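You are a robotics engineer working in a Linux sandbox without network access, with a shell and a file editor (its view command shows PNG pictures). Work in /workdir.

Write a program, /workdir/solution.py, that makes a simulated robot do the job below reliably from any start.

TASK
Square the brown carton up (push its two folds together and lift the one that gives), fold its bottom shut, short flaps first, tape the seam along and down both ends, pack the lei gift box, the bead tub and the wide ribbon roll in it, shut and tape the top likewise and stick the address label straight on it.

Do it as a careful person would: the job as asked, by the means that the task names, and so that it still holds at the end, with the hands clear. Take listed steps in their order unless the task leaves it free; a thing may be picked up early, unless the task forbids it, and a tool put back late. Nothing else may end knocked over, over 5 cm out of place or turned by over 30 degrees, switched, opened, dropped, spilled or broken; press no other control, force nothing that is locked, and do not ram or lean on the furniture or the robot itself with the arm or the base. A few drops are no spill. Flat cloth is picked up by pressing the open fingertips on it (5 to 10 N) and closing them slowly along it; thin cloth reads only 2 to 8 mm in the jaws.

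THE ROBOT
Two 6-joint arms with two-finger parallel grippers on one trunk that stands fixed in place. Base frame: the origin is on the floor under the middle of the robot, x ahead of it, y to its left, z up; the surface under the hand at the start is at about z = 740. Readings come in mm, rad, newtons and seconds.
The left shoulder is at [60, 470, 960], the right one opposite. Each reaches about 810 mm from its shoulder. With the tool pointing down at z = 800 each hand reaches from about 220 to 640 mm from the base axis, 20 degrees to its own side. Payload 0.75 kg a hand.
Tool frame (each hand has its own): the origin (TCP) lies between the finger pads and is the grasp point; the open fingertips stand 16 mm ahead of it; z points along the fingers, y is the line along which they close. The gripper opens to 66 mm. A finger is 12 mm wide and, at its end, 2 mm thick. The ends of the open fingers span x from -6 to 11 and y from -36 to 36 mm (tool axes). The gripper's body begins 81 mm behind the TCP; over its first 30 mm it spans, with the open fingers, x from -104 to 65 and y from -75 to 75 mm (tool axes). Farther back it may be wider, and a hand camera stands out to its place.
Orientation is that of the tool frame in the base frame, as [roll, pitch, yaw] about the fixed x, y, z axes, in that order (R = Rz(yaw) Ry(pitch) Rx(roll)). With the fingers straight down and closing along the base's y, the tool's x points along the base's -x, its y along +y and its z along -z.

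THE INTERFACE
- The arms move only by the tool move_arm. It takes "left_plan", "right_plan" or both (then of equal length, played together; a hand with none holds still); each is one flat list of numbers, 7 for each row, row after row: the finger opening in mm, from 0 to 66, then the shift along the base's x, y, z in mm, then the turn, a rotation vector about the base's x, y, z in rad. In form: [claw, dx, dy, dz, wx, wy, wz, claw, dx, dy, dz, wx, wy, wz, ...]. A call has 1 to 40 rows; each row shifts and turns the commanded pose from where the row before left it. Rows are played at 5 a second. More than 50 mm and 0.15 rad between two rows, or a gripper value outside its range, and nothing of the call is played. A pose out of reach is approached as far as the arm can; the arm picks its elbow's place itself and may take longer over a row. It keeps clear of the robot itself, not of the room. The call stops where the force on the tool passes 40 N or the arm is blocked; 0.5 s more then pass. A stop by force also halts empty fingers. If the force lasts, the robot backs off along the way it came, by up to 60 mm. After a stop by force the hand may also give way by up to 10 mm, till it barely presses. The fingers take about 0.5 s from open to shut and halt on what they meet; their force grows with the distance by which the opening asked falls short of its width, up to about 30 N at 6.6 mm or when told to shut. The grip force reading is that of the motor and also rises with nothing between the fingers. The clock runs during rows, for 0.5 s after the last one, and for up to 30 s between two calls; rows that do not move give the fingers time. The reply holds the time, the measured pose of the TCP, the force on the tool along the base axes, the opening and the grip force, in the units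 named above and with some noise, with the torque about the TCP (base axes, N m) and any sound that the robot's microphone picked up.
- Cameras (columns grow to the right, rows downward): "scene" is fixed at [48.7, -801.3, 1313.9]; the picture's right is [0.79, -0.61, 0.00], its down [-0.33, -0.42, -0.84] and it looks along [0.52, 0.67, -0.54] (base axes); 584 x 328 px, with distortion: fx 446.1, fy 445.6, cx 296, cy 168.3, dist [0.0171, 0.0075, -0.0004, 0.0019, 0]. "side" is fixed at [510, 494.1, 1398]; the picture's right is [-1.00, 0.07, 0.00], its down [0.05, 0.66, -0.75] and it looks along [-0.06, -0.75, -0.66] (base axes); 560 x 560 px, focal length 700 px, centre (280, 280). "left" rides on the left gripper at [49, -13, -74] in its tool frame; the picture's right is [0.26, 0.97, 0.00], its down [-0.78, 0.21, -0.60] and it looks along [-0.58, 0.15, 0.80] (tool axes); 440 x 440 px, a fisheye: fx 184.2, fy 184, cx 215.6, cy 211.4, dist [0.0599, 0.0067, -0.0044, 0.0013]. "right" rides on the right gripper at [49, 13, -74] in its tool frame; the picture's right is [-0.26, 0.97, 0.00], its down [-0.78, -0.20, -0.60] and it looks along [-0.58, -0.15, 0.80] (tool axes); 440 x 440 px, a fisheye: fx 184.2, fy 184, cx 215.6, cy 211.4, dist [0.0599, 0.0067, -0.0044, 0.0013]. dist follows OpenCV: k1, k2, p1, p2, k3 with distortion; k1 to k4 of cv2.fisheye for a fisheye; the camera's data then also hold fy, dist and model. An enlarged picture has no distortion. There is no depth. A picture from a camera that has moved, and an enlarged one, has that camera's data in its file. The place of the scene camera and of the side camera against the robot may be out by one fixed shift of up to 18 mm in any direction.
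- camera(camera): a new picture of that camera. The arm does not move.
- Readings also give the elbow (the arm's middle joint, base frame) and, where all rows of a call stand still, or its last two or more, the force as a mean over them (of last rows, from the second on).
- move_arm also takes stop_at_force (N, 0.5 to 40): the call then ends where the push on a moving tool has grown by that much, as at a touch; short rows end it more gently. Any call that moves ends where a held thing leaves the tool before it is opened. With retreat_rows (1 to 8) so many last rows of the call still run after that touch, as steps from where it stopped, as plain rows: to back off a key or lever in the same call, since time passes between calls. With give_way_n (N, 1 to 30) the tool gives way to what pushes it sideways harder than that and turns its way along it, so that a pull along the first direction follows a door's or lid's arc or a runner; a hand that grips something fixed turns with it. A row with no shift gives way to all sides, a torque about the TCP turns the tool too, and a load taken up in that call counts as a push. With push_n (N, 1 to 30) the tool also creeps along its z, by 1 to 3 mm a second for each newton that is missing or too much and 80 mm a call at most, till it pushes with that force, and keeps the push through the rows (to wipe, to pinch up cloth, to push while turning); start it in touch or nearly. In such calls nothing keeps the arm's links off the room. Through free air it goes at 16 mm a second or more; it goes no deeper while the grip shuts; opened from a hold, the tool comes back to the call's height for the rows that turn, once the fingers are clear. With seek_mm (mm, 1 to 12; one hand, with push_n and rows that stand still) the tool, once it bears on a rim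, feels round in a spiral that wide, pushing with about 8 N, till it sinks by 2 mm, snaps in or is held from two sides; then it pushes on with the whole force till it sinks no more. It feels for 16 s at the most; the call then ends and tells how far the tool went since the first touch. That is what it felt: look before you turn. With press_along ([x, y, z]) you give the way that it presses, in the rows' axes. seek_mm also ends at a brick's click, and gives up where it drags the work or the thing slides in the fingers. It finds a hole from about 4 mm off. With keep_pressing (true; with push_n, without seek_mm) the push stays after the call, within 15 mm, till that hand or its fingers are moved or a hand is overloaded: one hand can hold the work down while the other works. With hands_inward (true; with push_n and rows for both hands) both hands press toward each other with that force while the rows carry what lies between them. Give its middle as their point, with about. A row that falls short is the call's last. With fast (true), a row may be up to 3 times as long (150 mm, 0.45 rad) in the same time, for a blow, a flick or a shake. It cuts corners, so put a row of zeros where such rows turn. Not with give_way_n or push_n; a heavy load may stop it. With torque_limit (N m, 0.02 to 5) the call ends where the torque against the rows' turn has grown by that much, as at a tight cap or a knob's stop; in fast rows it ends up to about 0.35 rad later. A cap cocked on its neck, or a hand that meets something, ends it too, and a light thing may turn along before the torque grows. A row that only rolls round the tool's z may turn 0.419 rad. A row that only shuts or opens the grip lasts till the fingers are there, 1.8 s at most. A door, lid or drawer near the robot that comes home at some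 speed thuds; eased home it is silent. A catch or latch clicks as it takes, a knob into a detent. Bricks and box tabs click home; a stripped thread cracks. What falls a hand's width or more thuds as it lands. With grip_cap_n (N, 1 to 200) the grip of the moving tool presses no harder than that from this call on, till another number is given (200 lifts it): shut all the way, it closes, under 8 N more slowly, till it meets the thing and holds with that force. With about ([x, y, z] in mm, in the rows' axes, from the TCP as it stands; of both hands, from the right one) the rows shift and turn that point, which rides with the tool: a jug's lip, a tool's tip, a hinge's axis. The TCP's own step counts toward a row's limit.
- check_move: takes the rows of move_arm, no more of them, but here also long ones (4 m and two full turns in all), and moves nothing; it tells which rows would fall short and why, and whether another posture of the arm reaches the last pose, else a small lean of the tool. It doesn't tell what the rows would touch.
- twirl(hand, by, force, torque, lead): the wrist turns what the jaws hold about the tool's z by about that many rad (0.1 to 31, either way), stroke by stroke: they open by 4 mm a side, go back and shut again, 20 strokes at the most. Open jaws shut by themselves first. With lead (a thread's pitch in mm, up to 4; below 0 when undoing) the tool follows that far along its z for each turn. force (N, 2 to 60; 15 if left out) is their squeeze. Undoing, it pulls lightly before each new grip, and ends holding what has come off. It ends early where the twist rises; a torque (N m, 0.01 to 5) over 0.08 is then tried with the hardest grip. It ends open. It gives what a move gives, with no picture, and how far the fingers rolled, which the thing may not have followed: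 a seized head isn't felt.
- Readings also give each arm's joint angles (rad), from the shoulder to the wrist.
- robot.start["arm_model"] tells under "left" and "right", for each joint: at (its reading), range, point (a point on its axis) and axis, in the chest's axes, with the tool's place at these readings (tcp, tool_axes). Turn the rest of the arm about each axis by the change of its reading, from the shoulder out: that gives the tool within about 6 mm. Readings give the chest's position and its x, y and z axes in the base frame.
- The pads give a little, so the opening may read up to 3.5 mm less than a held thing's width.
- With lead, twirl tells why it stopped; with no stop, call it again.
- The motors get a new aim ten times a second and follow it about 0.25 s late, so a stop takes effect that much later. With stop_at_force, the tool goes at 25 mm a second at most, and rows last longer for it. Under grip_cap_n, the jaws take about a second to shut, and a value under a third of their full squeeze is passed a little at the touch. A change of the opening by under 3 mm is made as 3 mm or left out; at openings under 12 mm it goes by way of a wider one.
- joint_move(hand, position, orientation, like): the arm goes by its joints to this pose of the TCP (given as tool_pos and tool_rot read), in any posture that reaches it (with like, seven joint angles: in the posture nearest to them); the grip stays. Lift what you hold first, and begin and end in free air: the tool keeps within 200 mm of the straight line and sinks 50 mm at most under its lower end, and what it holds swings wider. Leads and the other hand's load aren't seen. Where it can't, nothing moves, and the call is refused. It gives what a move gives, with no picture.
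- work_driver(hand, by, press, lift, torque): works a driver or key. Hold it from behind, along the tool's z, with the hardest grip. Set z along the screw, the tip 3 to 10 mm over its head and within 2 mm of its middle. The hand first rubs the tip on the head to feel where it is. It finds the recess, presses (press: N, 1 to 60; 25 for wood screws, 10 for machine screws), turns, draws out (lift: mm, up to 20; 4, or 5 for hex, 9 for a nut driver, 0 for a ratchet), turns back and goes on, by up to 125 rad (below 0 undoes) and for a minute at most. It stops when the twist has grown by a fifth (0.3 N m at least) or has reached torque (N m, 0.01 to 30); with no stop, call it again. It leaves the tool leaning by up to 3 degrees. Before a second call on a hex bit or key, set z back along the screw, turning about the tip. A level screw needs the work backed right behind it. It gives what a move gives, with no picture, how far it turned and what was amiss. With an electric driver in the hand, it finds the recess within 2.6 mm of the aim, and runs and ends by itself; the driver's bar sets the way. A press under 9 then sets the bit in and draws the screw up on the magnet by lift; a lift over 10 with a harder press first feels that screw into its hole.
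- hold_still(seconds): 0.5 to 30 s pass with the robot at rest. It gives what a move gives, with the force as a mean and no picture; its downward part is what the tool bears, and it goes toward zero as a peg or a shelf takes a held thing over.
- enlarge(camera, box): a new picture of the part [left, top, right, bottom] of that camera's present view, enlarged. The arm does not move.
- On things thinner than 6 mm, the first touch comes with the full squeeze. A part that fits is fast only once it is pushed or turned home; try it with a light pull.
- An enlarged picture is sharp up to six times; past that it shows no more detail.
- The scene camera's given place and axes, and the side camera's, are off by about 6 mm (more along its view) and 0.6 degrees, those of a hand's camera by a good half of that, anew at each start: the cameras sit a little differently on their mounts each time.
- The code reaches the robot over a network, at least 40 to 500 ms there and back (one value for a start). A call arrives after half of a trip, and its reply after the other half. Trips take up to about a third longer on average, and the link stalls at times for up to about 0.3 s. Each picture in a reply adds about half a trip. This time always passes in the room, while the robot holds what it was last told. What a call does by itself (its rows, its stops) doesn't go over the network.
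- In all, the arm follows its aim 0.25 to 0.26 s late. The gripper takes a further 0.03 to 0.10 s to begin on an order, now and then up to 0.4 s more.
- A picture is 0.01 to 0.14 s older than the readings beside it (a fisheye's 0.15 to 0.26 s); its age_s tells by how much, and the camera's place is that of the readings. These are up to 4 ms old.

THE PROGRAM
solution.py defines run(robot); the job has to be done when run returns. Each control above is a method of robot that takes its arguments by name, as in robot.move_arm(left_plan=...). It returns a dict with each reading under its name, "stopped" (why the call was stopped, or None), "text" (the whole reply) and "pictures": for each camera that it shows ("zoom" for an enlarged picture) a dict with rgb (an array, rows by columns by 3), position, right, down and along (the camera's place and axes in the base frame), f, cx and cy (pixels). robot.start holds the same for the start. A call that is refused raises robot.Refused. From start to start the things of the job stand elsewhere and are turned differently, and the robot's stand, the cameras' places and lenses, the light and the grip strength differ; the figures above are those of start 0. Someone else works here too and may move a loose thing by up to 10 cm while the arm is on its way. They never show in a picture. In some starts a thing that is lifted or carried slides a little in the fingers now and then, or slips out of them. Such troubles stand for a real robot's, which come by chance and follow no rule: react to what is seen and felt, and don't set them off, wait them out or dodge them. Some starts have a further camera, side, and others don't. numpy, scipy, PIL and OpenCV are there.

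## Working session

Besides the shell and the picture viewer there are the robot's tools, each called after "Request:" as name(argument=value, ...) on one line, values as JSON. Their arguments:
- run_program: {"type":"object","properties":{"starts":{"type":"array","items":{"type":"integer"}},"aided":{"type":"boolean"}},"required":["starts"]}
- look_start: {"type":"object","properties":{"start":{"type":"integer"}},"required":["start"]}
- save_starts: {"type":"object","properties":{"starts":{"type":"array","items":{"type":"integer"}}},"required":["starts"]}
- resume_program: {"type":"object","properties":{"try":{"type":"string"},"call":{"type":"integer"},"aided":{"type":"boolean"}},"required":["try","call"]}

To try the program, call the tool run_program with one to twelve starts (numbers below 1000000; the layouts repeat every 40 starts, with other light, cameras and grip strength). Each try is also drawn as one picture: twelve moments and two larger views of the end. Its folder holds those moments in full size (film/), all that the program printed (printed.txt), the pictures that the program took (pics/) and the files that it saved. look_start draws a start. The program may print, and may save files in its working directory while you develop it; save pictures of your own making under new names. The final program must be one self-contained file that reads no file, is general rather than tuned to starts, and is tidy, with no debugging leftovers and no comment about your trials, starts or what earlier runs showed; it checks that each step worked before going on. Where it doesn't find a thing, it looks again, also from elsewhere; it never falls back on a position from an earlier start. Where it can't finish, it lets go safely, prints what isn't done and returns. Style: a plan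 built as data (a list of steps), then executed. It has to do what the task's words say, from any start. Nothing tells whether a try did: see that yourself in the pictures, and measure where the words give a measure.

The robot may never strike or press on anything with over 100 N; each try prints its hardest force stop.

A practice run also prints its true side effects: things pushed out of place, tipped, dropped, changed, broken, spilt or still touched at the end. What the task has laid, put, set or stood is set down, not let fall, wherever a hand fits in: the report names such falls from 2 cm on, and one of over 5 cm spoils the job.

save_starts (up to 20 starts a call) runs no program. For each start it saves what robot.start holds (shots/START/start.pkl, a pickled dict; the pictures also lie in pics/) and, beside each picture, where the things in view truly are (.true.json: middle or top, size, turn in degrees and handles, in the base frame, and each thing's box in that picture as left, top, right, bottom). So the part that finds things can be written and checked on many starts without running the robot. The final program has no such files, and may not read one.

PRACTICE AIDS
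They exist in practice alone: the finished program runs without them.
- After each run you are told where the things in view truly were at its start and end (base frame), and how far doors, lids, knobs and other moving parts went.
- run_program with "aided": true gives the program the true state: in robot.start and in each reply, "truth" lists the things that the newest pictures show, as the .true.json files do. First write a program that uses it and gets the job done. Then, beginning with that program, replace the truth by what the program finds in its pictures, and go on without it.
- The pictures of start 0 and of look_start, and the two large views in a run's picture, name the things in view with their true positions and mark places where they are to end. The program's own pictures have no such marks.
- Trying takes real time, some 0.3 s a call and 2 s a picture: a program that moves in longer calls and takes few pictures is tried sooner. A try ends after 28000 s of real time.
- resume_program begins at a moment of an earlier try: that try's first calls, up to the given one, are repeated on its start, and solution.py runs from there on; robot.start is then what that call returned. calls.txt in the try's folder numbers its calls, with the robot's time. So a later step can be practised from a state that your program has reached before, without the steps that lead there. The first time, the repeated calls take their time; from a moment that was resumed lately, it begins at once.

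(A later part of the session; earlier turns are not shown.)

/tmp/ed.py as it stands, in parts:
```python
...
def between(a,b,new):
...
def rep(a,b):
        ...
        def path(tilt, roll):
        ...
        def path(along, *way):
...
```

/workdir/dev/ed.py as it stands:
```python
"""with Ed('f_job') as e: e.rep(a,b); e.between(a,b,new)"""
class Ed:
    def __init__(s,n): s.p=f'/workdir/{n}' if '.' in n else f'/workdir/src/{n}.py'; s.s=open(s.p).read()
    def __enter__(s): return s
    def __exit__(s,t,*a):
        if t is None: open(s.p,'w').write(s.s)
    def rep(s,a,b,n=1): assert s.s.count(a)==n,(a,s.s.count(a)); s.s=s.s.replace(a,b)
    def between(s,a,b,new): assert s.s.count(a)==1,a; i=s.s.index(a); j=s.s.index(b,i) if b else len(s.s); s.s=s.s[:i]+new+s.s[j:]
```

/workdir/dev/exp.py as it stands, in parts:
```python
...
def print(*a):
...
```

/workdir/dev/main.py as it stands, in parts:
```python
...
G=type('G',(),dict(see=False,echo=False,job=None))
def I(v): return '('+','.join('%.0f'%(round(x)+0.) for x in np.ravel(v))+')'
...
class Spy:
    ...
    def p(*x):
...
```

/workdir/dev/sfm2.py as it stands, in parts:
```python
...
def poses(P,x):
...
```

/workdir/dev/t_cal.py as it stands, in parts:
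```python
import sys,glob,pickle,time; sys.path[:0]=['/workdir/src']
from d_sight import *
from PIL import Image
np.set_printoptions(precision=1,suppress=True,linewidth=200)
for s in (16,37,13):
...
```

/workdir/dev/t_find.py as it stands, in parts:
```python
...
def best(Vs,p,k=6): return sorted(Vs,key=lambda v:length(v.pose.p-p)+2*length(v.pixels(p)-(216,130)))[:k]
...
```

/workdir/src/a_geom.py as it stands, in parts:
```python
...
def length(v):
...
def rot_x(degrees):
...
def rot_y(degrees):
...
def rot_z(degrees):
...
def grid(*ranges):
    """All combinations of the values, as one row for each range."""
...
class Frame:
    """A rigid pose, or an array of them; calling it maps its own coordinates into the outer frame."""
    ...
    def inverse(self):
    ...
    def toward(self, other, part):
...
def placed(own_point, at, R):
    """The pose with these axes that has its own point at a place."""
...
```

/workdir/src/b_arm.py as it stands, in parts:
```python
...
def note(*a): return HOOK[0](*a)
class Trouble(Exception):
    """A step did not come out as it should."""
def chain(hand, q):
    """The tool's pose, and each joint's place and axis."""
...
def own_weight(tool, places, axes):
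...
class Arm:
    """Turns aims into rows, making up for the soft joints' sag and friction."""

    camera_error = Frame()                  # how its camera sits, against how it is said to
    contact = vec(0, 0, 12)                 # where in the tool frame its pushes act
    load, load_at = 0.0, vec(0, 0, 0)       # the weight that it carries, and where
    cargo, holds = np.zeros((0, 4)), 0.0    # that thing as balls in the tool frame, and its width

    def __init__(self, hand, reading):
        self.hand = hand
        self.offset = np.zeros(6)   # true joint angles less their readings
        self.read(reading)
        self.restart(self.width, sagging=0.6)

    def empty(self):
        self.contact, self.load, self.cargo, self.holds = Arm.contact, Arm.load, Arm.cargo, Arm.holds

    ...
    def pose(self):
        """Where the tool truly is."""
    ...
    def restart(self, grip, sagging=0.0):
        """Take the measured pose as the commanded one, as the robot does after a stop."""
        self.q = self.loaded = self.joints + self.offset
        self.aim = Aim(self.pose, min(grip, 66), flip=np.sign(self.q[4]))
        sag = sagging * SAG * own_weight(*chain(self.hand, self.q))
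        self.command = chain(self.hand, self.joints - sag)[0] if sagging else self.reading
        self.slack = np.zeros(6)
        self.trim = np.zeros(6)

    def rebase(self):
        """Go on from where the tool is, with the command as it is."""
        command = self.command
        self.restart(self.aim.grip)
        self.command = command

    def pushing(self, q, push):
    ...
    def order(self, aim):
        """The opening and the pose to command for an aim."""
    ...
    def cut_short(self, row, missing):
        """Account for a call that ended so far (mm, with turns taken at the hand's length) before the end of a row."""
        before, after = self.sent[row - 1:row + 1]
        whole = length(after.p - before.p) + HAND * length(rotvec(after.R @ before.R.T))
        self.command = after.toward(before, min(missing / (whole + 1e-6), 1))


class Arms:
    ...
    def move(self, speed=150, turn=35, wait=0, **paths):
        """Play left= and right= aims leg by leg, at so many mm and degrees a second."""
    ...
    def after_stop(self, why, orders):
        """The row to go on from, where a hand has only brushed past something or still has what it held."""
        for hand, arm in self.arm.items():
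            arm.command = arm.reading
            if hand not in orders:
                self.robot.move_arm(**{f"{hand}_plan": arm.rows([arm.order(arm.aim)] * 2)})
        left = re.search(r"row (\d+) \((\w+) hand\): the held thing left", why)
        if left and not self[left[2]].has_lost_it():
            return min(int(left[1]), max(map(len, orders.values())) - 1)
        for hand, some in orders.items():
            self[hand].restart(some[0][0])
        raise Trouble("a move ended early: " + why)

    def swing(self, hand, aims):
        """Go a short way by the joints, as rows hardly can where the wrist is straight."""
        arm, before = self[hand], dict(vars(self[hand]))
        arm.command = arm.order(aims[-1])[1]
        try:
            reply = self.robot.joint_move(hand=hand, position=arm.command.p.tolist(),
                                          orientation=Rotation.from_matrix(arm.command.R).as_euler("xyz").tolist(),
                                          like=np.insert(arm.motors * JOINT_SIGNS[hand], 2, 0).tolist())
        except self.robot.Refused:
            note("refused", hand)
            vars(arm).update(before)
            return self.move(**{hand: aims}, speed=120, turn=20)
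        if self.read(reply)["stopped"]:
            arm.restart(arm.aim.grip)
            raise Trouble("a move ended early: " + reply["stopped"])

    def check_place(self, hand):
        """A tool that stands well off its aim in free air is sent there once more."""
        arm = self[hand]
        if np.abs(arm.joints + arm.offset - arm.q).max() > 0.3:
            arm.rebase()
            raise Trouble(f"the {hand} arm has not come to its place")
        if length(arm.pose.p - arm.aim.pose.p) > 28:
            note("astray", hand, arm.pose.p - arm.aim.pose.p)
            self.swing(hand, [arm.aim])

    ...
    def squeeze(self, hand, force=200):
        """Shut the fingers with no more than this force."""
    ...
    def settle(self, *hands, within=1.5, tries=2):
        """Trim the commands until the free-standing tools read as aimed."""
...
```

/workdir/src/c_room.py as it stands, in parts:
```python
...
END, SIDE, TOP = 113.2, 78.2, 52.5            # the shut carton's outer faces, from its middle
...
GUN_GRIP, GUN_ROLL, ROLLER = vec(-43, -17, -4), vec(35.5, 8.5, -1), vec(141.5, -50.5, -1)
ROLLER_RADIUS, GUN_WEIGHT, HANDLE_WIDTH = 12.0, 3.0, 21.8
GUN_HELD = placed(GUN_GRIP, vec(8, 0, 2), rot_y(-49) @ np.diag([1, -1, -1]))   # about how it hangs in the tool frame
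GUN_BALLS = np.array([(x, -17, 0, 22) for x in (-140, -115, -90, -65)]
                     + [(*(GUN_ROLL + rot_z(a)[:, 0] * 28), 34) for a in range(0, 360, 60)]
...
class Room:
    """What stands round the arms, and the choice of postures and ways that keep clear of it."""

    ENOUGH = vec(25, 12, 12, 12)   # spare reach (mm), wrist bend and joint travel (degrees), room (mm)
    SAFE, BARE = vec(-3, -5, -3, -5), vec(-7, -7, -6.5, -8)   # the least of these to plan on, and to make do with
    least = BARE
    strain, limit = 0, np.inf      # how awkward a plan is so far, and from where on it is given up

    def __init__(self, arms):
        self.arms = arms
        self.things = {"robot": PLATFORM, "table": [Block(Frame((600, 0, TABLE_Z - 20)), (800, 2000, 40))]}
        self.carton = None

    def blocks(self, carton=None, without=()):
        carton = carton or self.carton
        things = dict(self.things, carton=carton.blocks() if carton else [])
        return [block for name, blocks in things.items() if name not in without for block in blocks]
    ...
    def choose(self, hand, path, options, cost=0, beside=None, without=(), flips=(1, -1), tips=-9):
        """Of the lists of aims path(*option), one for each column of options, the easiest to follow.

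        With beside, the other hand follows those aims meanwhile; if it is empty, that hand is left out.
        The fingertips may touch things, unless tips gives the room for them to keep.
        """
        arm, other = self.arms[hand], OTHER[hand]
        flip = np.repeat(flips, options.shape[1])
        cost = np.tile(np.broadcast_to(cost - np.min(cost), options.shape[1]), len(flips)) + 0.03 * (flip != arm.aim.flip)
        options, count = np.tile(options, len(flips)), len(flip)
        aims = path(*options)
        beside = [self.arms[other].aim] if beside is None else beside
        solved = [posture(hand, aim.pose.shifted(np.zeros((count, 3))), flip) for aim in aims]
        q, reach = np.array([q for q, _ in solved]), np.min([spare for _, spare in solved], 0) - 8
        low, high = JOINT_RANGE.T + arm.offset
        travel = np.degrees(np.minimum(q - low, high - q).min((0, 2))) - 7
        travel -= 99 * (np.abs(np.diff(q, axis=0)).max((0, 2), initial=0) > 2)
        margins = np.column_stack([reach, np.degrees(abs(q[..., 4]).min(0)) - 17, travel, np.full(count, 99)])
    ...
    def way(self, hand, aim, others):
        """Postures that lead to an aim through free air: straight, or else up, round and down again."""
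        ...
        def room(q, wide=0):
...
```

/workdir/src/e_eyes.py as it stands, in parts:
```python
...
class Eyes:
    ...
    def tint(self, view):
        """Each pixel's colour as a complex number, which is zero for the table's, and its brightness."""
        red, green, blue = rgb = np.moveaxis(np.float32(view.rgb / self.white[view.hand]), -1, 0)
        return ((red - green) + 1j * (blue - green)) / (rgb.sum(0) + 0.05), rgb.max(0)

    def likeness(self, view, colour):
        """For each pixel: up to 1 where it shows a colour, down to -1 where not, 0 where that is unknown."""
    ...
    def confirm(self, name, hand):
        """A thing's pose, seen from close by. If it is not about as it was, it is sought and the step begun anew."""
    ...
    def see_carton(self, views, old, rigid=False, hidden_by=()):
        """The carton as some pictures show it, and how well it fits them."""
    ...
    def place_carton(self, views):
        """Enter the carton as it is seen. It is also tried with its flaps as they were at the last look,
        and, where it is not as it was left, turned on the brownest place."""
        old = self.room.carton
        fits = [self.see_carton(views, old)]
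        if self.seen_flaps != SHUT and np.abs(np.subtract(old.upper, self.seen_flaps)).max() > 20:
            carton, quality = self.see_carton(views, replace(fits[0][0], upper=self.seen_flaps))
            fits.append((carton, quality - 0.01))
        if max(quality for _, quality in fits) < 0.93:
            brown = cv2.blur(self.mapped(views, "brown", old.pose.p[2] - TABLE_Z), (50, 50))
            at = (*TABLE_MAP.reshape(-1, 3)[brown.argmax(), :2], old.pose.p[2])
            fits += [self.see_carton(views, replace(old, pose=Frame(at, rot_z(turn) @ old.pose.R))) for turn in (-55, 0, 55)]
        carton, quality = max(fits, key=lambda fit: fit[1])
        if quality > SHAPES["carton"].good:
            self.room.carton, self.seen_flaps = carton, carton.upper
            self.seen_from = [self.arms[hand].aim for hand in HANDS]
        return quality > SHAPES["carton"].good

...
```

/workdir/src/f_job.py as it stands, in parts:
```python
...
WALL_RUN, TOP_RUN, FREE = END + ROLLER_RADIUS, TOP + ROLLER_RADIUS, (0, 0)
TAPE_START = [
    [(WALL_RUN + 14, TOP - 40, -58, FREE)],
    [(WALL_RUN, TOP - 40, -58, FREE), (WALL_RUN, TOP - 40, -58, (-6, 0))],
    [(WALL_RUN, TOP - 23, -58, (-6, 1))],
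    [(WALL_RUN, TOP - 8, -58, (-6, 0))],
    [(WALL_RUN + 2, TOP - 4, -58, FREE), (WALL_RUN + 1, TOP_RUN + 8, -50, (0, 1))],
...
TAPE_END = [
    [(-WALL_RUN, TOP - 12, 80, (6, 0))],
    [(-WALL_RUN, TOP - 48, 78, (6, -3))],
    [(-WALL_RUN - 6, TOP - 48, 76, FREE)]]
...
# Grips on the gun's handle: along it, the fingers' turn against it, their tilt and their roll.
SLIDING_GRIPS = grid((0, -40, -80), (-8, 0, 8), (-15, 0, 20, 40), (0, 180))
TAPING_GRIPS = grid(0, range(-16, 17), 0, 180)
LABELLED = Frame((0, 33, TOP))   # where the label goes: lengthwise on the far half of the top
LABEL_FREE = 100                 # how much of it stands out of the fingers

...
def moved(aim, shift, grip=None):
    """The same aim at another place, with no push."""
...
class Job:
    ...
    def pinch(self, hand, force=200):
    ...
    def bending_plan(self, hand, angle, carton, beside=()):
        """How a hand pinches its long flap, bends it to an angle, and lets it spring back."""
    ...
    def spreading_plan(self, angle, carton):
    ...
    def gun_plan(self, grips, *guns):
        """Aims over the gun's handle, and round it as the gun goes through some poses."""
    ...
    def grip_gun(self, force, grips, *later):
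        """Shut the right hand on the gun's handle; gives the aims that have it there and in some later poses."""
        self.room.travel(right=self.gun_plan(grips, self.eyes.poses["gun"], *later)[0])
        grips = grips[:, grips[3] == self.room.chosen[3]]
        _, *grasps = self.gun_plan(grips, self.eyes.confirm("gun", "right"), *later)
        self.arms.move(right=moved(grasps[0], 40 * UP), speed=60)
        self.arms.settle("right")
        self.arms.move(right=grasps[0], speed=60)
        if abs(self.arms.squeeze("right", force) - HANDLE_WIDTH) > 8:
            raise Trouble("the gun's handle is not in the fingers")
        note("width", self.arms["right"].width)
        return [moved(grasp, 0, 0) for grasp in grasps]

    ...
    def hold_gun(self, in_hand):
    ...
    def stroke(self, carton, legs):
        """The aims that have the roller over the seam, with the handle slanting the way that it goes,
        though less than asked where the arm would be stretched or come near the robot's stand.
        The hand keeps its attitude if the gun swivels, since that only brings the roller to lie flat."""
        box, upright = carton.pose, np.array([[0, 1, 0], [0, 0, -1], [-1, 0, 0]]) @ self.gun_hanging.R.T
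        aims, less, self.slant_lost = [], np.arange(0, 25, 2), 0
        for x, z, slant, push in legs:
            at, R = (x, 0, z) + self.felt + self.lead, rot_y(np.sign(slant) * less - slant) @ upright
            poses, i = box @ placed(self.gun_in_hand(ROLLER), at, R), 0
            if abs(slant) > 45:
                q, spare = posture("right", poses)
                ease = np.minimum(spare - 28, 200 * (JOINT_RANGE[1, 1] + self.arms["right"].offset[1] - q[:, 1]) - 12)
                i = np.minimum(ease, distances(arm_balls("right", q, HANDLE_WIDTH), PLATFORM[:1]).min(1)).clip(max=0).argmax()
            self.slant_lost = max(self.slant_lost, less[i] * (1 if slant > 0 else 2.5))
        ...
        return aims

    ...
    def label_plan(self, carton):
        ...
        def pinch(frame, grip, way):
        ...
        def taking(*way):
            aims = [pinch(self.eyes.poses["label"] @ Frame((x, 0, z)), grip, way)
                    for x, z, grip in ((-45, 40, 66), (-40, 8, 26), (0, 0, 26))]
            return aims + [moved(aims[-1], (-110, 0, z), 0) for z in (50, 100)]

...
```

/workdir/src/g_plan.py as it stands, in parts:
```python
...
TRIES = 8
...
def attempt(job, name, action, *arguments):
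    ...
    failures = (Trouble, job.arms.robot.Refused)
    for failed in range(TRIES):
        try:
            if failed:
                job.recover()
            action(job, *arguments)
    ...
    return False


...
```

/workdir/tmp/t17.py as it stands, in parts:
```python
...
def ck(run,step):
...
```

```bash
cd /workdir && cat tmp/t12.py | head -40; python3 tmp/t14.py | cut -c1-200
```

```text
import sys,glob; sys.path.insert(0,'/workdir/dev')
from trk import *
def V(s): return np.array([float(x) for x in s.strip('()').split(',')])
def tapings(run):
    d=f'/workdir/runs/{run}'; TR={n:(r,A) for n,name,r,A in track(run)}; out=[]; box=None; cur=None
    for l in open(d+'/log.txt'):
        w=l.split()
        if len(w)<3 or not w[0].isdigit(): continue
        n=int(w[0])
        if w[1]=='spot' and w[2]=='bring': c=V(w[3]); box=Frame((*c[:2],0),rot_z(c[2]))
        if w[1]=='width': cur=None
        if w[1]=='held':
            held=V(w[2]); r,A=TR[n-1]; a=Arm('right',r); a.offset=A['right'][3]
            if cur is None: cur=dict(run=run,n=n,F=r['right_finger_force'],h0=held,S=[]); out.append(cur)
        if w[1]=='roll':
            T=pickle.load(open(f'{d}/f{n:04d}.pkl','rb'))['T'].get('red tape gun')
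            P=box.inverse()@a.pose; cur['S'].append(dict(n=n,at=tuple(V(w[2])),h=P(cur['h0'])[1],r=P(held)[1],held=held,P=P,T=T,box=box,w=a.width,F=box.inverse().way(a.force)))
    return out
if __name__=='__main__':
    ALL=[t for run in sys.argv[1:] for d in sorted(glob.glob(f'/workdir/runs/{run}_*')) for t in tapings(os.path.basename(d)) if t['S']]
    pickle.dump(ALL,open('/workdir/tmp/tapings.pkl','wb'))
    for t in sorted(ALL,key=lambda t:t['F']):
        last={s['at']:s for s in t['S']}
        print(t['run'][2:3],t['run'][9:],t['n'],'F%.0f'%t['F'],'n%d'%len(t['S']),' '.join('%d/%d'%(round(s['h']-s['r']),round(s['r'])) for k,s in last.items() if k in[(125,12),(125,44),(93,64),(30,64),(-20,64),(-103,64),(-133,40),(-125,40),(-125,4)]))
    print(ALL[0]['S'][0]['T'])
22 318 F21 (140,33,134) | el21 lat-8 pry-18 sw4 w23.0 F(10,3,-6) | el19 lat-9 pry16 sw13 w23.2 F(-11,6,-6)
22 427 F21 (137,32,135) | el21 lat-9 pry-16 sw5 w23.2 F(6,1,-7) | el20 lat-12 pry27 sw24 w24.0 F(-8,4,-6)
22 543 F21 (141,34,136) | el21 lat-9 pry-25 sw6 w23.5 F(5,1,-7) | el20 lat-11 pry24 sw22 w23.8 F(-3,0,-6)
22 806 F21 (140,34,134) | el21 lat-8 pry-24 sw7 w23.5 F(5,1,-7) | el20 lat-13 pry27 sw23 w24.0 F(-8,4,-6)
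22 1324 F21 (132,35,139) | el20 lat-6 pry-20 sw5 w23.2 F(6,1,-7) | el24 lat-2 pry26 sw6 w24.5 F(-9,2,-6)
22 660 F21 (132,32,138) | el20 lat-12 pry-17 sw3 w23.0 F(6,1,-7)
22 923 F21 (134,31,138) | el21 lat-10 pry-10 sw5 w23.0 F(8,3,-7) | el20 lat-5 pry19 sw1 w23.0 F(-7,1,-5)
22 717 F21 (141,34,133) | el21 lat-11 pry-26 sw9 w23.8 F(7,2,-7)
28 308 F22 (129,32,143) | el21 lat-9 pry-13 sw1 w22.8 F(8,2,-6) | el20 lat-3 pry20 sw-1 w23.2 F(-11,3,-6)
19 313 F22 (140,33,132) | el21 lat-7 pry-8 sw-1 w22.3 F(10,3,-6) | el19 lat-11 pry24 sw20 w23.7 F(-10,5,-6)
28 749 F22 (121,32,147) | el21 lat-6 pry-16 sw2 w23.2 F(10,3,-7) | el21 lat-3 pry12 sw0 w22.4 F(-11,4,-6)
19 714 F23 (144,33,132) | el21 lat-10 pry-24 sw5 w23.0 F(11,4,-7)
26 740 F26 (126,32,143) | el21 lat-6 pry-7 sw3 w22.4 F(11,3,-7) | el22 lat-7 pry8 sw2 w22.1 F(-10,3,-6)
26 300 F27 (128,34,144) | el21 lat-4 pry-13 sw0 w22.4 F(7,1,-7) | el20 lat-5 pry6 sw4 w22.1 F(-10,3,-6)
24 736 F29 (135,33,141) | el22 lat-5 pry-5 sw5 w22.0 F(10,3,-7) | el24 lat-3 pry6 sw0 w22.0 F(-14,4,-6)
24 312 F30 (133,32,139) | el21 lat-7 pry0 sw0 w22.0 F(7,1,-8) | el20 lat-4 pry9 sw1 w22.4 F(-15,4,-6)
21 310 F31 (124,34,147) | el20 lat-4 pry-5 sw-1 w21.7 F(7,0,-7) | el21 lat-1 pry2 sw0 w21.8 F(-10,2,-6)
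21 681 F32 (123,34,150) | el21 lat-1 pry-4 sw1 w21.8 F(11,2,-7) | el24 lat-4 pry3 sw0 w21.8 F(-13,4,-6)
29 697 F32 (124,33,145) | el21 lat-4 pry-4 sw3 w21.8 F(10,3,-7) | el22 lat-7 pry5 sw-4 w22.0 F(-13,3,-6)
29 311 F32 (123,33,147) | el21 lat-5 pry-3 sw0 w21.8 F(10,3,-6) | el20 lat-2 pry9 sw1 w21.8 F(-15,4,-5)
23 725 F32 (122,34,148) | el21 lat-3 pry-7 sw3 w21.9 F(8,1,-7) | el35 lat-5 pry10 sw1 w22.3 F(-2,-3,-3)
14 370 F32 (138,33,139) | el22 lat-5 pry-3 sw0 w21.9 F(7,1,-7) | el19 lat-3 pry5 sw-1 w22.1 F(-14,3,-6)
23 337 F32 (128,32,148) | el22 lat-2 pry-3 sw1 w21.8 F(7,0,-7) | el19 lat-3 pry10 sw3 w22.1 F(-14,5,-5)
14 880 F33 (136,34,136) | el21 lat-6 pry-6 sw2 w21.9 F(10,3,-7) | el24 lat-6 pry6 sw1 w22.1 F(-14,4,-6)
18 817 F33 (139,33,133) | el20 lat-14 pry-4 sw2 w21.9 F(9,2,-7) | el26 lat-12 pry21 sw9 w22.5 F(-7,1,-3)
17 350 F33 (120,30,153) | el22 lat-2 pry-2 sw2 w21.8 F(8,2,-6) | el19 lat1 pry6 sw1 w21.8 F(-14,4,-5)
18 338 F33 (142,33,131) | el21 lat-12 pry-5 sw0 w21.9 F(6,0,-7) | el20 lat-6 pry9 sw6 w21.9 F(-13,3,-5)
17 733 F33 (125,30,149) | el22 lat-4 pry-3 sw1 w21.8 F(10,2,-7) | el23 lat-4 pry7 sw-1 w21.8 F(-8,0,-2)
16 293 F33 (136,31,136) | el22 lat-7 pry-4 sw0 w21.8 F(9,2,-7) | el20 lat-4 pry5 sw0 w21.8 F(-13,4,-6)
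```

```bash
cd /workdir && grep -v "near \|tight\|roll\|held (" runs/122_start19/log.txt | awk '$1>690' | cut -c1-190 | head -70; python3 tmp/t8.py 122 | cut -c1-150 | head -50
```

```text
692    lag 6.2
695    see err(4,0,0,0) a(90) B(90,90,90,90) T(90,93,91,94)
703   plac (373,-181,-51) a90 (49,91,53,91) q0.97 err(4,1,0,0) a(90) B(90,?,90,90) T(52,93,53,93)
703   plac (373,-181,-50) a90 (48,91,53,92) q0.97 err(4,2,0,1) a(90) B(90,?,90,90) T(52,93,53,93)
703 == 16 tape the top t1490 12:52
703    spot bring (373,-181,-51,0) s2.0 1s
706   gun (434,-679) (1) q0.94 err(5,2,0,1,0)
710    width 21.9
720   appr (373,-182,-51) a90 (49,91,53,91) q0.91 err(4,1,0,0) a(90) B(90,?,90,90) T(52,93,53,93)
769   plac (372,-181,-50) a90 (90,90,90,90) q0.96 err(3,1,0,1) a(90) B(?,90,?,90) T(90,93,90,94)
769   plac (372,-182,-51) a90 (82,90,83,91) q0.97 err(3,-1,0,0) a(90) B(?,90,?,90) T(90,93,90,94)
769    tape (0,-1,0,-1,0,0,2,-1,0,4,14,73,99,105,-1,0,-1,92,68,67)
769    spot bring (372,-181,-50,0) s2.0 1s
773   gun (435,-678) (1) q0.93 err(5,3,0,1,0)
778    width 22.3
783 STOP stopped in row 6 (right hand): the held thing left the tool; the commanded pose is now the measured one
784 TROUBLE a move ended early: stopped in row 6 (right hand): the held thing left the tool; the commanded pose is now the measured one ['tape:896', 'travel:294', 'move:208', 'play:217', 'af
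800   gun (321,-823) (-118) q0.24 err(14,-56,2,-37,176)
800   gun (312,-765) (99)(1,0,-10) q0.65 err(5,2,0,0,176)
806    see err(3,1,0,1) a() B(?,?,?,?) T(?,?,?,?)
817   gun (331,-814) (-92) q0.37 err(11,-39,-20,-13,90)
817   gun (327,-772) (103)(4,-9,0) q0.86 err(7,3,0,2,90)
817   gun (326,-772) (103)(4,-9,0) q0.86 err(6,3,0,2,90)
823    see err(3,1,0,1) a() B(?,?,?,?) T(?,?,?,?)
834   gun (348,-748) (125) q0.71 err(4,3,-12,5,12)
838   gun (343,-749) (122) q0.87 err(-1,2,-12,2,12)
843 TROUBLE the gun's handle is not in the fingers ['tape:891', 'shift_gun:774', 'grip_gun:744'] 
853   gun (346,-751) (123) q0.89 err(1,3,-11,2,10)
857 TROUBLE the gun's handle is not in the fingers ['tape:891', 'shift_gun:774', 'grip_gun:744'] 
867   gun (349,-753) (123) q0.89 err(1,3,-11,2,10)
870 TROUBLE the gun's handle is not in the fingers ['tape:891', 'shift_gun:774', 'grip_gun:744'] 
880   gun (351,-756) (123) q0.88 err(1,3,-11,1,10)
885 TROUBLE the gun's handle is not in the fingers ['tape:891', 'shift_gun:774', 'grip_gun:744'] 
895   gun (352,-760) (124) q0.88 err(1,1,-11,1,10)
898 TROUBLE the gun's handle is not in the fingers ['tape:891', 'shift_gun:774', 'grip_gun:744'] 
899 ABORT
122_start14 | 326:dz2 22.1/10 7.8/0!10 0.0/2 | 367:dz-2 22.1/9 21.9/10 21.9/33 | 834:dz-2 22.1/10 10.1/0!16 0.0/18 | 877:dz-3 22.1/10 21.9/10 21.9/32
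122_start16 | 290:dz-0 22.1/10 21.8/11 21.8/33
122_start17 | 347:dz1 22.1/10 21.8/10 21.8/33 | 730:dz-1 22.1/10 21.8/10 21.8/32
122_start18 | 307:dz-1 26.1/10 21.9/10!4 21.9/10 | 335:dz-1 21.9/10 21.9/10 21.9/32 | 814:dz-1 22.2/10 21.9/10 21.9/33
122_start19 | 310:dz-0 21.9/12 21.9/12 21.9/22 | 711:dz-1 21.9/11 21.9/12 21.9/23 | 779:dz1 22.3/12 21.9/12 21.9/22
122_start21 | 307:dz-1 22.0/10 21.8/9 21.7/31 | 678:dz0 21.8/10 21.8/10 21.7/31
122_start22 | 315:dz-2 22.0/10 22.0/12 22.0/20 | 424:dz-2 22.0/10 22.0/13 22.0/21 | 540:dz-2 22.0/11 22.0/10 22.0/21 | 657:dz-1 22.0/10 22.0/12 22.0/2
122_start23 | 291:dz-2 21.9/10 13.3/0!16 0.0/14 | 334:dz-2 22.1/9 21.9/10 21.8/32 | 722:dz-1 22.1/9 21.9/10 21.8/32
122_start24 | 309:dz-0 22.0/12 22.0/12 21.7/30 | 733:dz0 22.0/12 22.0/12 21.7/30
122_start26 | 297:dz-2 21.8/12 21.8/11 21.8/27 | 737:dz-2 21.8/11 21.8/11 21.8/27
122_start28 | 305:dz-2 21.8/12 21.8/12 21.8/22 | 746:dz0 21.8/10 21.8/11 21.8/21
122_start29 | 308:dz-2 22.0/10 21.8/10 21.6/33 | 694:dz-2 21.8/10 21.8/10 21.6/32
```

```bash
cd /workdir && PYTHONPATH=dev python3 - <<'EOF'
from ed import *
with Ed('b_arm') as e:
    e.rep('''    cargo, holds = np.zeros((0, 4)), 0.0    # that thing as balls in the tool frame, and its width
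''','''    cargo, holds = np.zeros((0, 4)), 0.0    # that thing as balls in the tool frame, and its width
    guessed = False                         # whether the commanded pose is known only roughly
''')
    e.rep('''        sag = sagging * SAG * own_weight(*chain(self.hand, self.q))
        self.command = chain(self.hand, self.joints - sag)[0] if sagging else self.reading
        self.slack = np.zeros(6)
        self.trim = np.zeros(6)
''','''        self.slack, self.trim = np.zeros((2, 6))
        self.guess_command(sagging)

    def guess_command(self, sagging):
        """Take it that the tool hangs below its command by this part of the usual sag."""
        sag = sagging * SAG * own_weight(*chain(self.hand, self.joints + self.offset))
        self.command, self.guessed = chain(self.hand, self.joints - sag)[0] if sagging else self.reading, True
''')
    e.rep('''        command = self.command
        self.restart(self.aim.grip)
        self.command = command
''','''        known = self.command, self.guessed
        self.restart(self.aim.grip)
        self.command, self.guessed = known
''')
    e.rep('''        self.command = after.toward(before, min(missing / (whole + 1e-6), 1))
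''','''        self.command, self.guessed = after.toward(before, min(missing / (whole + 1e-6), 1)), True
''')
    e.rep('''            arm.command = arm.reading
            if hand not in orders:''','''            arm.guess_command(0.9)
            if hand not in orders:''')
    e.rep('''        arm.command = arm.order(aims[-1])[1]
        try:''','''        arm.command, arm.guessed = arm.order(aims[-1])[1], False
        try:''')
    e.rep('''        """A tool that stands well off its aim in free air is sent there once more."""''',
          '''        """A tool in free air is sent to its aim once more if it stands well off it, or its command is in doubt."""''')
    e.rep('''        if length(arm.pose.p - arm.aim.pose.p) > 28:
            note("astray", hand, arm.pose.p - arm.aim.pose.p)
''','''        if arm.guessed or length(arm.pose.p - arm.aim.pose.p) > 28:
            note("astray", hand, arm.pose.p - arm.aim.pose.p, arm.guessed)
''')
with Ed('c_room') as e:
    e.rep('''            arm, other = self.arms[hand], OTHER[hand]
            qs = self.way(''','''            arm, other = self.arms[hand], OTHER[hand]
            arm.trim = np.zeros(6)
            qs = self.way(''')
    e.rep('''    strain, limit = 0, np.inf      # how awkward a plan is so far, and from where on it is given up
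''','''    strain, limit = 0, np.inf      # how awkward a plan is so far, and from where on it is given up
    failures = 0                   # how often the present step has failed; other postures are then tried
''')
    e.rep('''        cost = np.tile(np.broadcast_to(cost - np.min(cost), options.shape[1]), len(flips)) + 0.03 * (flip != arm.aim.flip)
''','''        whim = 0.1 * max(self.failures - 1, 0) * np.random.default_rng(self.failures).random(options.shape[1])
        cost = np.tile(cost + whim - np.min(cost + whim), len(flips)) + 0.03 * (flip != arm.aim.flip)
''')
with Ed('g_plan') as e:
    e.rep('''    for failed in range(TRIES):
        try:
            if failed:
''','''    for job.room.failures in range(TRIES):
        try:
            if job.room.failures:
''')
with Ed('e_eyes') as e:
    e.rep('''        """Each pixel's colour as a complex number, which is zero for the table's, and its brightness."""
        red, green, blue = rgb = np.moveaxis(np.float32(view.rgb / self.white[view.hand]), -1, 0)
''','''        """Each pixel's colour as a complex number, which is zero for the table's, and its brightness.
        Where sunlight on card has burnt out the red, that is made up from the green and the blue."""
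        red, green, blue = rgb = np.moveaxis(np.float32(view.rgb / self.white[view.hand]), -1, 0)
        np.maximum(red, 2 * green - blue, out=red, where=(view.rgb[..., 0] > 244) & (blue < 0.9 * green))
''')
    e.rep('''            fits += [self.see_carton(views, replace(old, pose=Frame(at, rot_z(turn) @ old.pose.R))) for turn in (-55, 0, 55)]
        carton, quality = max(fits, key=lambda fit: fit[1])
''','''            turned = [replace(old, pose=Frame(at, rot_z(turn) @ old.pose.R)) for turn in (-55, 0, 55)]
            fits.append(self.see_carton(views, best(self.see_carton(views, guess, True) for guess in turned)[0]))
        carton, quality = best(fits)
''')
    e.rep('''        old = self.room.carton
        fits = [self.see_carton(views, old)]
''','''        old, best = self.room.carton, partial(max, key=lambda fit: fit[1])
        fits = [self.see_carton(views, old)]
''')
    e.rep('from d_sight import *\n','from d_sight import *\nfrom functools import partial\n')
with Ed('f_job') as e:
    e.rep('''    [(-WALL_RUN, TOP - 12, 80, (6, 0))],
''','''    [(-WALL_RUN, TOP - 12, 80, FREE), (-WALL_RUN, TOP - 12, 80, (6, 0))],
''')
    e.rep('SLIDING_GRIPS = grid((0, -40, -80),','SLIDING_GRIPS = grid((-20, -50, -80),')
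    e.rep('''        The hand keeps its attitude if the gun swivels, since that only brings the roller to lie flat."""
        box, upright = carton.pose, np.array([[0, 1, 0], [0, 0, -1], [-1, 0, 0]]) @ self.gun_hanging.R.T
        aims, less, self.slant_lost = [], np.arange(0, 25, 2), 0
        for x, z, slant, push in legs:
            at, R = (x, 0, z) + self.felt + self.lead, rot_y(np.sign(slant) * less - slant) @ upright
''','''        The hand keeps its attitude if the gun swivels, since that only brings the roller to lie flat.
        On the ends it leans aside a little, so that the push holds the handle against the hand."""
        box, upright = carton.pose, np.array([[0, 1, 0], [0, 0, -1], [-1, 0, 0]]) @ self.gun_hanging.R.T
        _, aside, down = upright @ (self.gun_hanging(ROLLER) - PADS)
        aims, less, skew, self.slant_lost = [], np.arange(0, 25, 2), np.degrees((aside - 3) / down).clip(0, 5), 0
        for x, z, slant, push in legs:
            at = (x, 0, z) + self.felt + self.lead
            R = rot_y(np.sign(slant) * less - slant) @ rot_x(skew * min(abs(slant) / 55, 1)) @ upright
''')
with Ed('c_room') as e:
    e.rep('''GUN_HELD = placed(GUN_GRIP, vec(8, 0, 2), rot_y(-49) @ np.diag([1, -1, -1]))   # about how it hangs in the tool frame
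''','''PADS = vec(8, 0, 2)   # the point in the tool frame that it swivels about
GUN_HELD = placed(GUN_GRIP, PADS, rot_y(-49) @ np.diag([1, -1, -1]))   # about how it hangs from there
''')
EOF
cat > tmp/t18.py <<'EOF'
import sys,glob; sys.path.insert(0,'/workdir/tmp')
from t17 import *
for s,step in((22,8),(19,8),(21,8),(18,17),(17,8)):
    j=ck(f'122_start{s}',step); G.job=j; c=ck(f'122_start{s}',step-1).carton; j.hold_gun(j.gun_hanging); j.felt=j.lead=np.zeros(3)
    A=j.stroke(c,[TAPE_START[2][0],TAPE_START[-1][0],TAPE_END[1][0]])
    print(s,I(j.gun_hanging(ROLLER)),[I(c.pose.inverse().way(a.pose.way(j.gun_hanging(ROLLER)-PADS))) for a in A],[I(100*c.pose.inverse().way(a.pose.way(j.gun_hanging.R[:,2]))) for a in A])
EOF
python3 tmp/t18.py
```

```text
22 (134,31,138) ['(-175,3,-70)', '(-34,-5,-185)', '(174,3,-71)'] ['(-4,-100,-2)', '(0,-100,0)', '(4,-100,-1)']
19 (140,33,132) ['(-175,3,-70)', '(-33,-6,-185)', '(175,3,-71)'] ['(-4,-100,-3)', '(0,-100,0)', '(5,-100,-1)']
21 (124,34,147) ['(-175,3,-69)', '(-35,-2,-185)', '(174,3,-73)'] ['(-2,-100,-1)', '(0,-100,0)', '(3,-100,-1)']
18 (139,33,133) ['(-175,3,-70)', '(-34,-7,-185)', '(159,3,-101)'] ['(-5,-100,-3)', '(0,-100,0)', '(5,-100,-2)']
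17 (120,30,153) ['(-176,3,-72)', '(-32,0,-188)', '(177,3,-70)'] ['(-1,-100,-1)', '(0,-100,0)', '(2,-100,0)']
```

```bash
cd /workdir && PYTHONPATH=dev python3 - <<'EOF'
from ed import *
with Ed('f_job') as e:
    e.between('''        grips = grips[:, grips[3] == self.room.chosen[3]]
''','''        note("width"''','''        grips, gun = grips[:, grips[3] == self.room.chosen[3]], self.eyes.confirm("gun", "right")
        for back in (0, 5, 10):   # too wide a grip has a finger on the gun's side plate
            _, *grasps = self.gun_plan((grips.T - (back, 0, 0, 0)).T, gun, *later)
            self.arms.move(right=[Aim(grip=60)] * (4 if back else 0) + [moved(grasps[0], 40 * UP)], speed=60)
            self.arms.settle("right")
            self.arms.move(right=grasps[0], speed=60)
            if self.arms.squeeze("right", force) < HANDLE_WIDTH + 2.7:
                break
        if abs(self.arms["right"].width - HANDLE_WIDTH) > 8:
            raise Trouble("the gun's handle is not in the fingers")
''')
    e.rep('LABEL_FREE = 100 ','LABEL_FREE = 97  ')
    e.rep('''            aims = [pinch(self.eyes.poses["label"] @ Frame((x, 0, z)), grip, way)
                    for x, z, grip in ((-45, 40, 66), (-40, 8, 26), (0, 0, 26))]
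''','''            aims = [pinch(self.eyes.poses["label"] @ Frame((x, 0, z)), grip, way)
                    for x, z, grip in ((-48, 40, 66), (-43, 8, 26), (4 * min(self.room.failures, 2), 0, 26))]
''')
EOF
python3 tmp/t17.py; grep -h "tight transfer_plan\|TROUBLE\|STOP" runs/122_start24/log.txt | cut -c1-200
```

```text
24 (337,-210,-36) (-7,0,-52,1)
   gift box (8,20,0) (70,15,16,-6) [('f2', -6, '(-107,-13,-103)'), ('f0', 7, '(50,0,-85)'), ('w0', 7, '(50,0,-85)')]
   ribbon roll the right arm has no room [64.7 44.3 15.  -8.1]
   bead tub (-24,0,180) (19,58,-2,0) [('f2', 13, '(50,0,-85)'), ('w2', 14, '(50,0,-85)'), ('f0', 19, '(-76,13,-103)')]
14 (340,-241,-41) (-7,2,-48,4)
   gift box (8,10,0) (73,11,16,-4) [('f2', -4, '(-107,13,-103)'), ('f0', -3, '(50,0,-85)'), ('w0', -2, '(50,0,-85)')]
   ribbon roll (12,0,0) (74,15,16,10) [('f0', 16, '(50,0,-85)'), ('f3', 20, '(-9,66,-90)'), ('f1', 21, '(-9,-66,-90)')]
   bead tub (-20,0,180) (77,43,-1,9) [('f0', 11, '(-76,13,-103)'), ('f3', 20, '(-9,-66,-90)'), ('f2', 20, '(50,0,-85)')]
17 (342,-221,-41) (-8,2,-50,1)
   gift box (4,0,0) (72,18,17,-7) [('f0', -7, '(50,0,-85)'), ('f2', -6, '(-107,-13,-103)'), ('w0', -4, '(50,0,-85)')]
   ribbon roll (-4,0,0) (66,39,16,-4) [('f2', 1, '(-107,-13,-103)'), ('w2', 17, '(-17,-49,-50)'), ('f1', 22, '(9,-66,-90)')]
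   bead tub (-12,0,0) (23,43,6,-2) [('f0', -1, '(50,0,-85)'), ('f2', 5, '(-107,13,-103)'), ('f1', 21, '(9,-66,-90)')]
18 (352,-192,-43) (-9,1,-49,-1)
   gift box the right arm has no room [77.3  9.9 16.3 -9.3]
   ribbon roll (-24,0,0) (3,70,-4,-7) [('f2', -4, '(-76,13,-103)'), ('w2', -2, '(-17,49,-50)'), ('f1', 23, '(9,-66,-90)')]
   bead tub the right arm has no room [46.3 46.3 11.  -8. ]
26 (342,-179,-44) (-9,-1,-54,3)
   gift box the right arm has no room [65.7 17.4 15.4 -8.5]
   ribbon roll the right arm has no room [76.7 40.9 17.6 -8.1]
   bead tub the right arm has no room [73.8 43.  17.5 -8.1]
486    tight transfer_plan right (135,8,10,0) 1 (61,13,13,-4)
486    tight transfer_plan left (72,10,0,180) 1 (92,30,3,0)
505    tight transfer_plan right (135,8,10,0) 1 (61,13,13,-4)
521 STOP stopped in row 2 (right hand): the force on the tool passed its limit at 42 N (the readings are from after the
522 TROUBLE a move ended early: stopped in row 2 (right hand): the force on the tool passed its limit at 42 N (the readings are from after the stop); the commanded pose is now the measured one ['pack:
543    tight transfer_plan right (134,12,20,0) 1 (61,9,13,1)
543    tight transfer_plan right (134,12,20,0) 1 (61,9,13,1)
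```

```bash
cd /workdir && cat > tmp/t19.py <<'EOF'
import sys,glob; sys.path.insert(0,'/workdir/tmp')
from t17 import *
for s in (24,14,17,18,26,21,22,23,28,29,19):
    j=ck(f'122_start{s}',10); G.job=j; c=j.carton; o=[s,I([*c.pose.p[:2],c.pose.yaw])]; j.room.failures=0
    for ang in (-88,-100,-110):
        r=[]
        for f in (lambda: j.spreading_plan(ang,replace(c,upper=(0,0,0,0))), lambda: j.bending_plan('left',72,replace(c,upper=(-8,92,KEPT*ang,92)))):
            j.room.strain=0
            try: f(); r.append(I(j.room.chosen[1:3])+I(j.room.margins))
            except Trouble: r.append('X'+I(j.room.margins))
        o+=['|',ang,*r]
    print(*o)
EOF
python3 tmp/t19.py; grep -h -A12 "== 9 " runs/122_start{24,17}/log.txt | cut -c1-170
```

```text
24 (337,-210,-36) | -88 (80,25)(31,16,9,10) X(17,11,-7,99) | -100 X(62,2,4,-22) X(19,11,-7,99) | -110 X(31,17,-7,99) X(15,10,-7,99)
14 (340,-241,-41) | -88 (70,35)(27,9,6,9) (60,80)(43,24,-1,-8) | -100 X(64,-7,3,99) (70,75)(40,18,-1,-7) | -110 X(36,8,-7,99) (70,80)(50,25,0,-7)
17 (342,-221,-41) | -88 (80,25)(22,23,4,8) (70,75)(59,20,2,-6) | -100 X(5,26,-7,99) (70,75)(59,20,2,-5) | -110 X(46,8,-7,99) (70,75)(59,20,2,-5)
18 (352,-192,-43) | -88 (80,30)(60,18,6,10) (70,70)(77,12,6,0) | -100 (80,35)(78,9,1,-7) (70,70)(77,12,6,0) | -110 X(69,10,-7,99) (70,70)(77,13,6,0)
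26 (342,-179,-44) | -88 (80,30)(75,16,9,10) (70,70)(95,14,9,-4) | -100 (80,35)(93,7,3,-7) (70,70)(95,15,9,-4) | -110 X(68,17,-7,99) (70,70)(95,15,9,-4)
21 (348,-233,-40) | -88 (70,35)(31,8,7,9) (70,75)(41,20,-1,-4) | -100 X(61,-7,3,99) (70,75)(41,20,-1,-4) | -110 X(32,8,-7,99) (70,75)(41,20,-1,-4)
22 (341,-250,-41) | -88 (80,35)(26,8,7,5) (60,80)(32,23,-4,-8) | -100 X(-13,25,-8,99) (70,75)(29,18,-4,-7) | -110 X(27,8,-8,99) (70,80)(39,25,-2,-8)
23 (352,-212,-44) | -88 (80,35)(60,10,7,-3) (70,70)(58,10,3,0) | -100 X(18,29,-7,99) (70,70)(58,10,3,0) | -110 X(60,10,-7,99) (70,70)(58,11,3,0)
28 (353,-232,-40) | -88 (70,35)(31,9,6,9) (70,75)(41,18,-1,-3) | -100 X(68,-7,3,99) (70,75)(41,18,-1,-3) | -110 X(40,8,-7,99) (70,75)(41,19,-1,-3)
29 (341,-190,-44) | -88 (70,35)(74,11,8,8) (70,70)(87,13,8,-3) | -100 X(49,19,-3,-18) (70,70)(87,13,8,-3) | -110 X(67,17,-7,99) (70,70)(87,14,8,-3)
19 (340,-236,-41) | -88 (70,35)(31,10,5,8) (60,80)(49,24,-1,-8) | -100 X(69,-7,3,99) (70,75)(46,19,-1,-7) | -110 X(41,8,-7,99) (70,80)(56,25,1,-7)
456 == 9 bend the long flaps out of the way t1108 12:47
456    spot bring (340,-210,-38,1) s0.4 4s
461   appr (380,-198,-71) a90 (1,2,0,0) q0.98 err(4,1,0,0) a(88) B(?,91,90,92) T(1,0,0,0)
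469   plac (337,-210,-36) a90 (1,-1,-1,2) q0.97 err(1,0,0,2) a(88) B(90,?,90,92) T(0,0,0,0)
469    spot bring (337,-210,-36,0) s0.3 0s
475   appr (341,-209,-37) a90 (1,-1,-1,2) q0.98 err(5,1,0,1) a(88) B(?,91,90,92) T(0,0,0,0)
481    see err(6,1,0,1) a(88) B(90,?,90,90) T(-22,0,-88,0)
486   plac (337,-210,-36) a90 (-7,0,-52,1) q0.96 err(4,-1,0,1) a(88) B(90,?,90,90) T(-9,0,-51,0)
486   plac (337,-210,-36) a90 (-8,1,-52,1) q0.96 err(4,-1,0,1) a(88) B(90,?,90,90) T(-9,0,-51,0)
486 == 10 pack the lei gift box t1178 12:48
486    spot bring (337,-210,-36,0) s3.5 4s
486    tight transfer_plan right (135,8,10,0) 1 (61,13,13,-4)
486    tight transfer_plan left (72,10,0,180) 1 (92,30,3,0)
--
484 == 9 bend the long flaps out of the way t1059 12:46
484    spot bring (340,-220,-41,1) s0.8 5s
489   appr (377,-229,-81) a90 (7,1,2,-1) q0.96 err(-4,-7,0,0) a(88) B(?,92,90,92) T(-1,0,1,0)
497   plac (340,-219,-41) a90 (3,1,2,2) q0.97 err(2,-2,0,0) a(88) B(90,?,90,92) T(1,0,1,0)
497    spot bring (340,-219,-41,0) s0.9 0s
502   appr (339,-220,-41) a90 (3,1,2,2) q0.97 err(1,-3,0,0) a(88) B(?,92,90,92) T(1,0,1,0)
508    see err(2,-2,0,0) a(88) B(90,?,90,91) T(-22,0,-88,0)
513   plac (342,-221,-41) a90 (-8,2,-50,1) q0.97 err(3,-3,0,0) a(88) B(90,?,90,91) T(-9,0,-50,0)
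513   plac (343,-221,-41) a90 (-9,3,-50,0) q0.97 err(4,-3,0,0) a(88) B(90,?,90,91) T(-9,0,-50,0)
513 == 10 pack the lei gift box t1124 12:48
513    spot bring (390,-230,-47,1) s1.3 10s
518   appr (341,-222,-41) a90 (-8,2,-50,1) q0.98 err(2,-4,0,0) a(88) B(?,91,90,91) T(-9,0,-50,0)
526   plac (389,-229,-46) a90 (-8,2,-51,1) q0.97 err(4,-4,0,0) a(88) B(90,?,90,91) T(-9,0,-50,0)
```

```bash
cd /workdir && python3 dev/trk.py 122_start24 514 522 r | cut -c1-220; grep -A14 "^505" runs/122_start24/log.txt | cut -c1-200 | head -24; ls runs/122_start24/p05[12]*
```

```text
514 move r(308,11,755) e(-3,0,-1) F(-1,-1,4) w51 q(60,50,68,7,61,-81) z(-10,10,-99)
515 move r(307,9,810) e(-3,-1,-6) F(0,1,-2) w51 q(60,45,66,7,69,-79) z(-11,9,-99)
516 move r(342,-201,961) e(-2,0,-1) F(0,0,1) w51 q(43,3,103,0,67,-14) z(8,11,-99)
517 move r(344,-201,960) e(1,0,-1) F(0,0,1) w51 q(43,3,103,0,67,-14) z(8,11,-99)
518 move r(347,-198,778) e(3,3,6) F(-1,-1,18) w48 q(43,22,117,1,33,-16) z(9,12,-99)
519 move r(347,-198,778) e(3,3,6) F(-3,-3,24) w48 q(43,22,117,1,33,-16) z(9,12,-99)
520 move r(347,-198,777) e(3,3,6) F(-2,-4,27) w48 q(43,22,117,1,33,-16) z(9,12,-99)
521 move r(348,-197,777) e(5,5,17) F(0,0,6) w47 q(43,22,117,1,32,-17) z(10,13,-99)
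522 move r(349,-197,778) e(5,4,18) F(2,2,4) w47 q(43,22,117,1,32,-16) z(10,13,-99)
505    tight transfer_plan right (135,8,10,0) 1 (61,13,13,-4)
509   gift box (318,3) (-46) q0.88 err(2,3,0,0,0)
521 STOP stopped in row 2 (right hand): the force on the tool passed its limit at 42 N (the readings are from after the
522 TROUBLE a move ended early: stopped in row 2 (right hand): the force on the tool passed its limit at 42 N (the readings are from after the stop); the commanded pose is now the measured one ['pack:
537    see err(10,32,0,-12) a(88) B(90,90,90,90) T(?,?,-50,0)
543   plac (346,-250,-24) a90 (-7,1,-49,1) q0.96 err(5,1,0,0) a(88) B(90,?,90,90) T(-9,0,-50,0)
543    spot bring (346,-250,-24,0) s1.2 0s
543    tight transfer_plan right (134,12,20,0) 1 (61,9,13,1)
543    tight transfer_plan right (134,12,20,0) 1 (61,9,13,1)
547   gift box (314,3) (138) q0.87 err(2,2,0,0,0)
559    see err(5,1,0,0) a(88) B(90,90,90,90) T(-9,0,-50,?)
560 == 11 pack the ribbon roll t1341 12:52
564   plac (346,-250,-24) a90 (-8,-1,-49,5) q0.92 err(5,1,0,0) a(88) B(90,?,90,90) T(-9,0,-50,0)
564   plac (339,-252,-90) a90 (-28,0,-25,11) q0.84 err(43,-71,0,-66) a(88) B(90,?,90,90) T(-9,0,-50,0)
564   plac (347,-250,-24) a90 (-8,1,-49,1) q0.92 err(6,1,0,0) a(88) B(90,?,90,90) T(-9,0,-50,0)
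runs/122_start24/p0523.png
```

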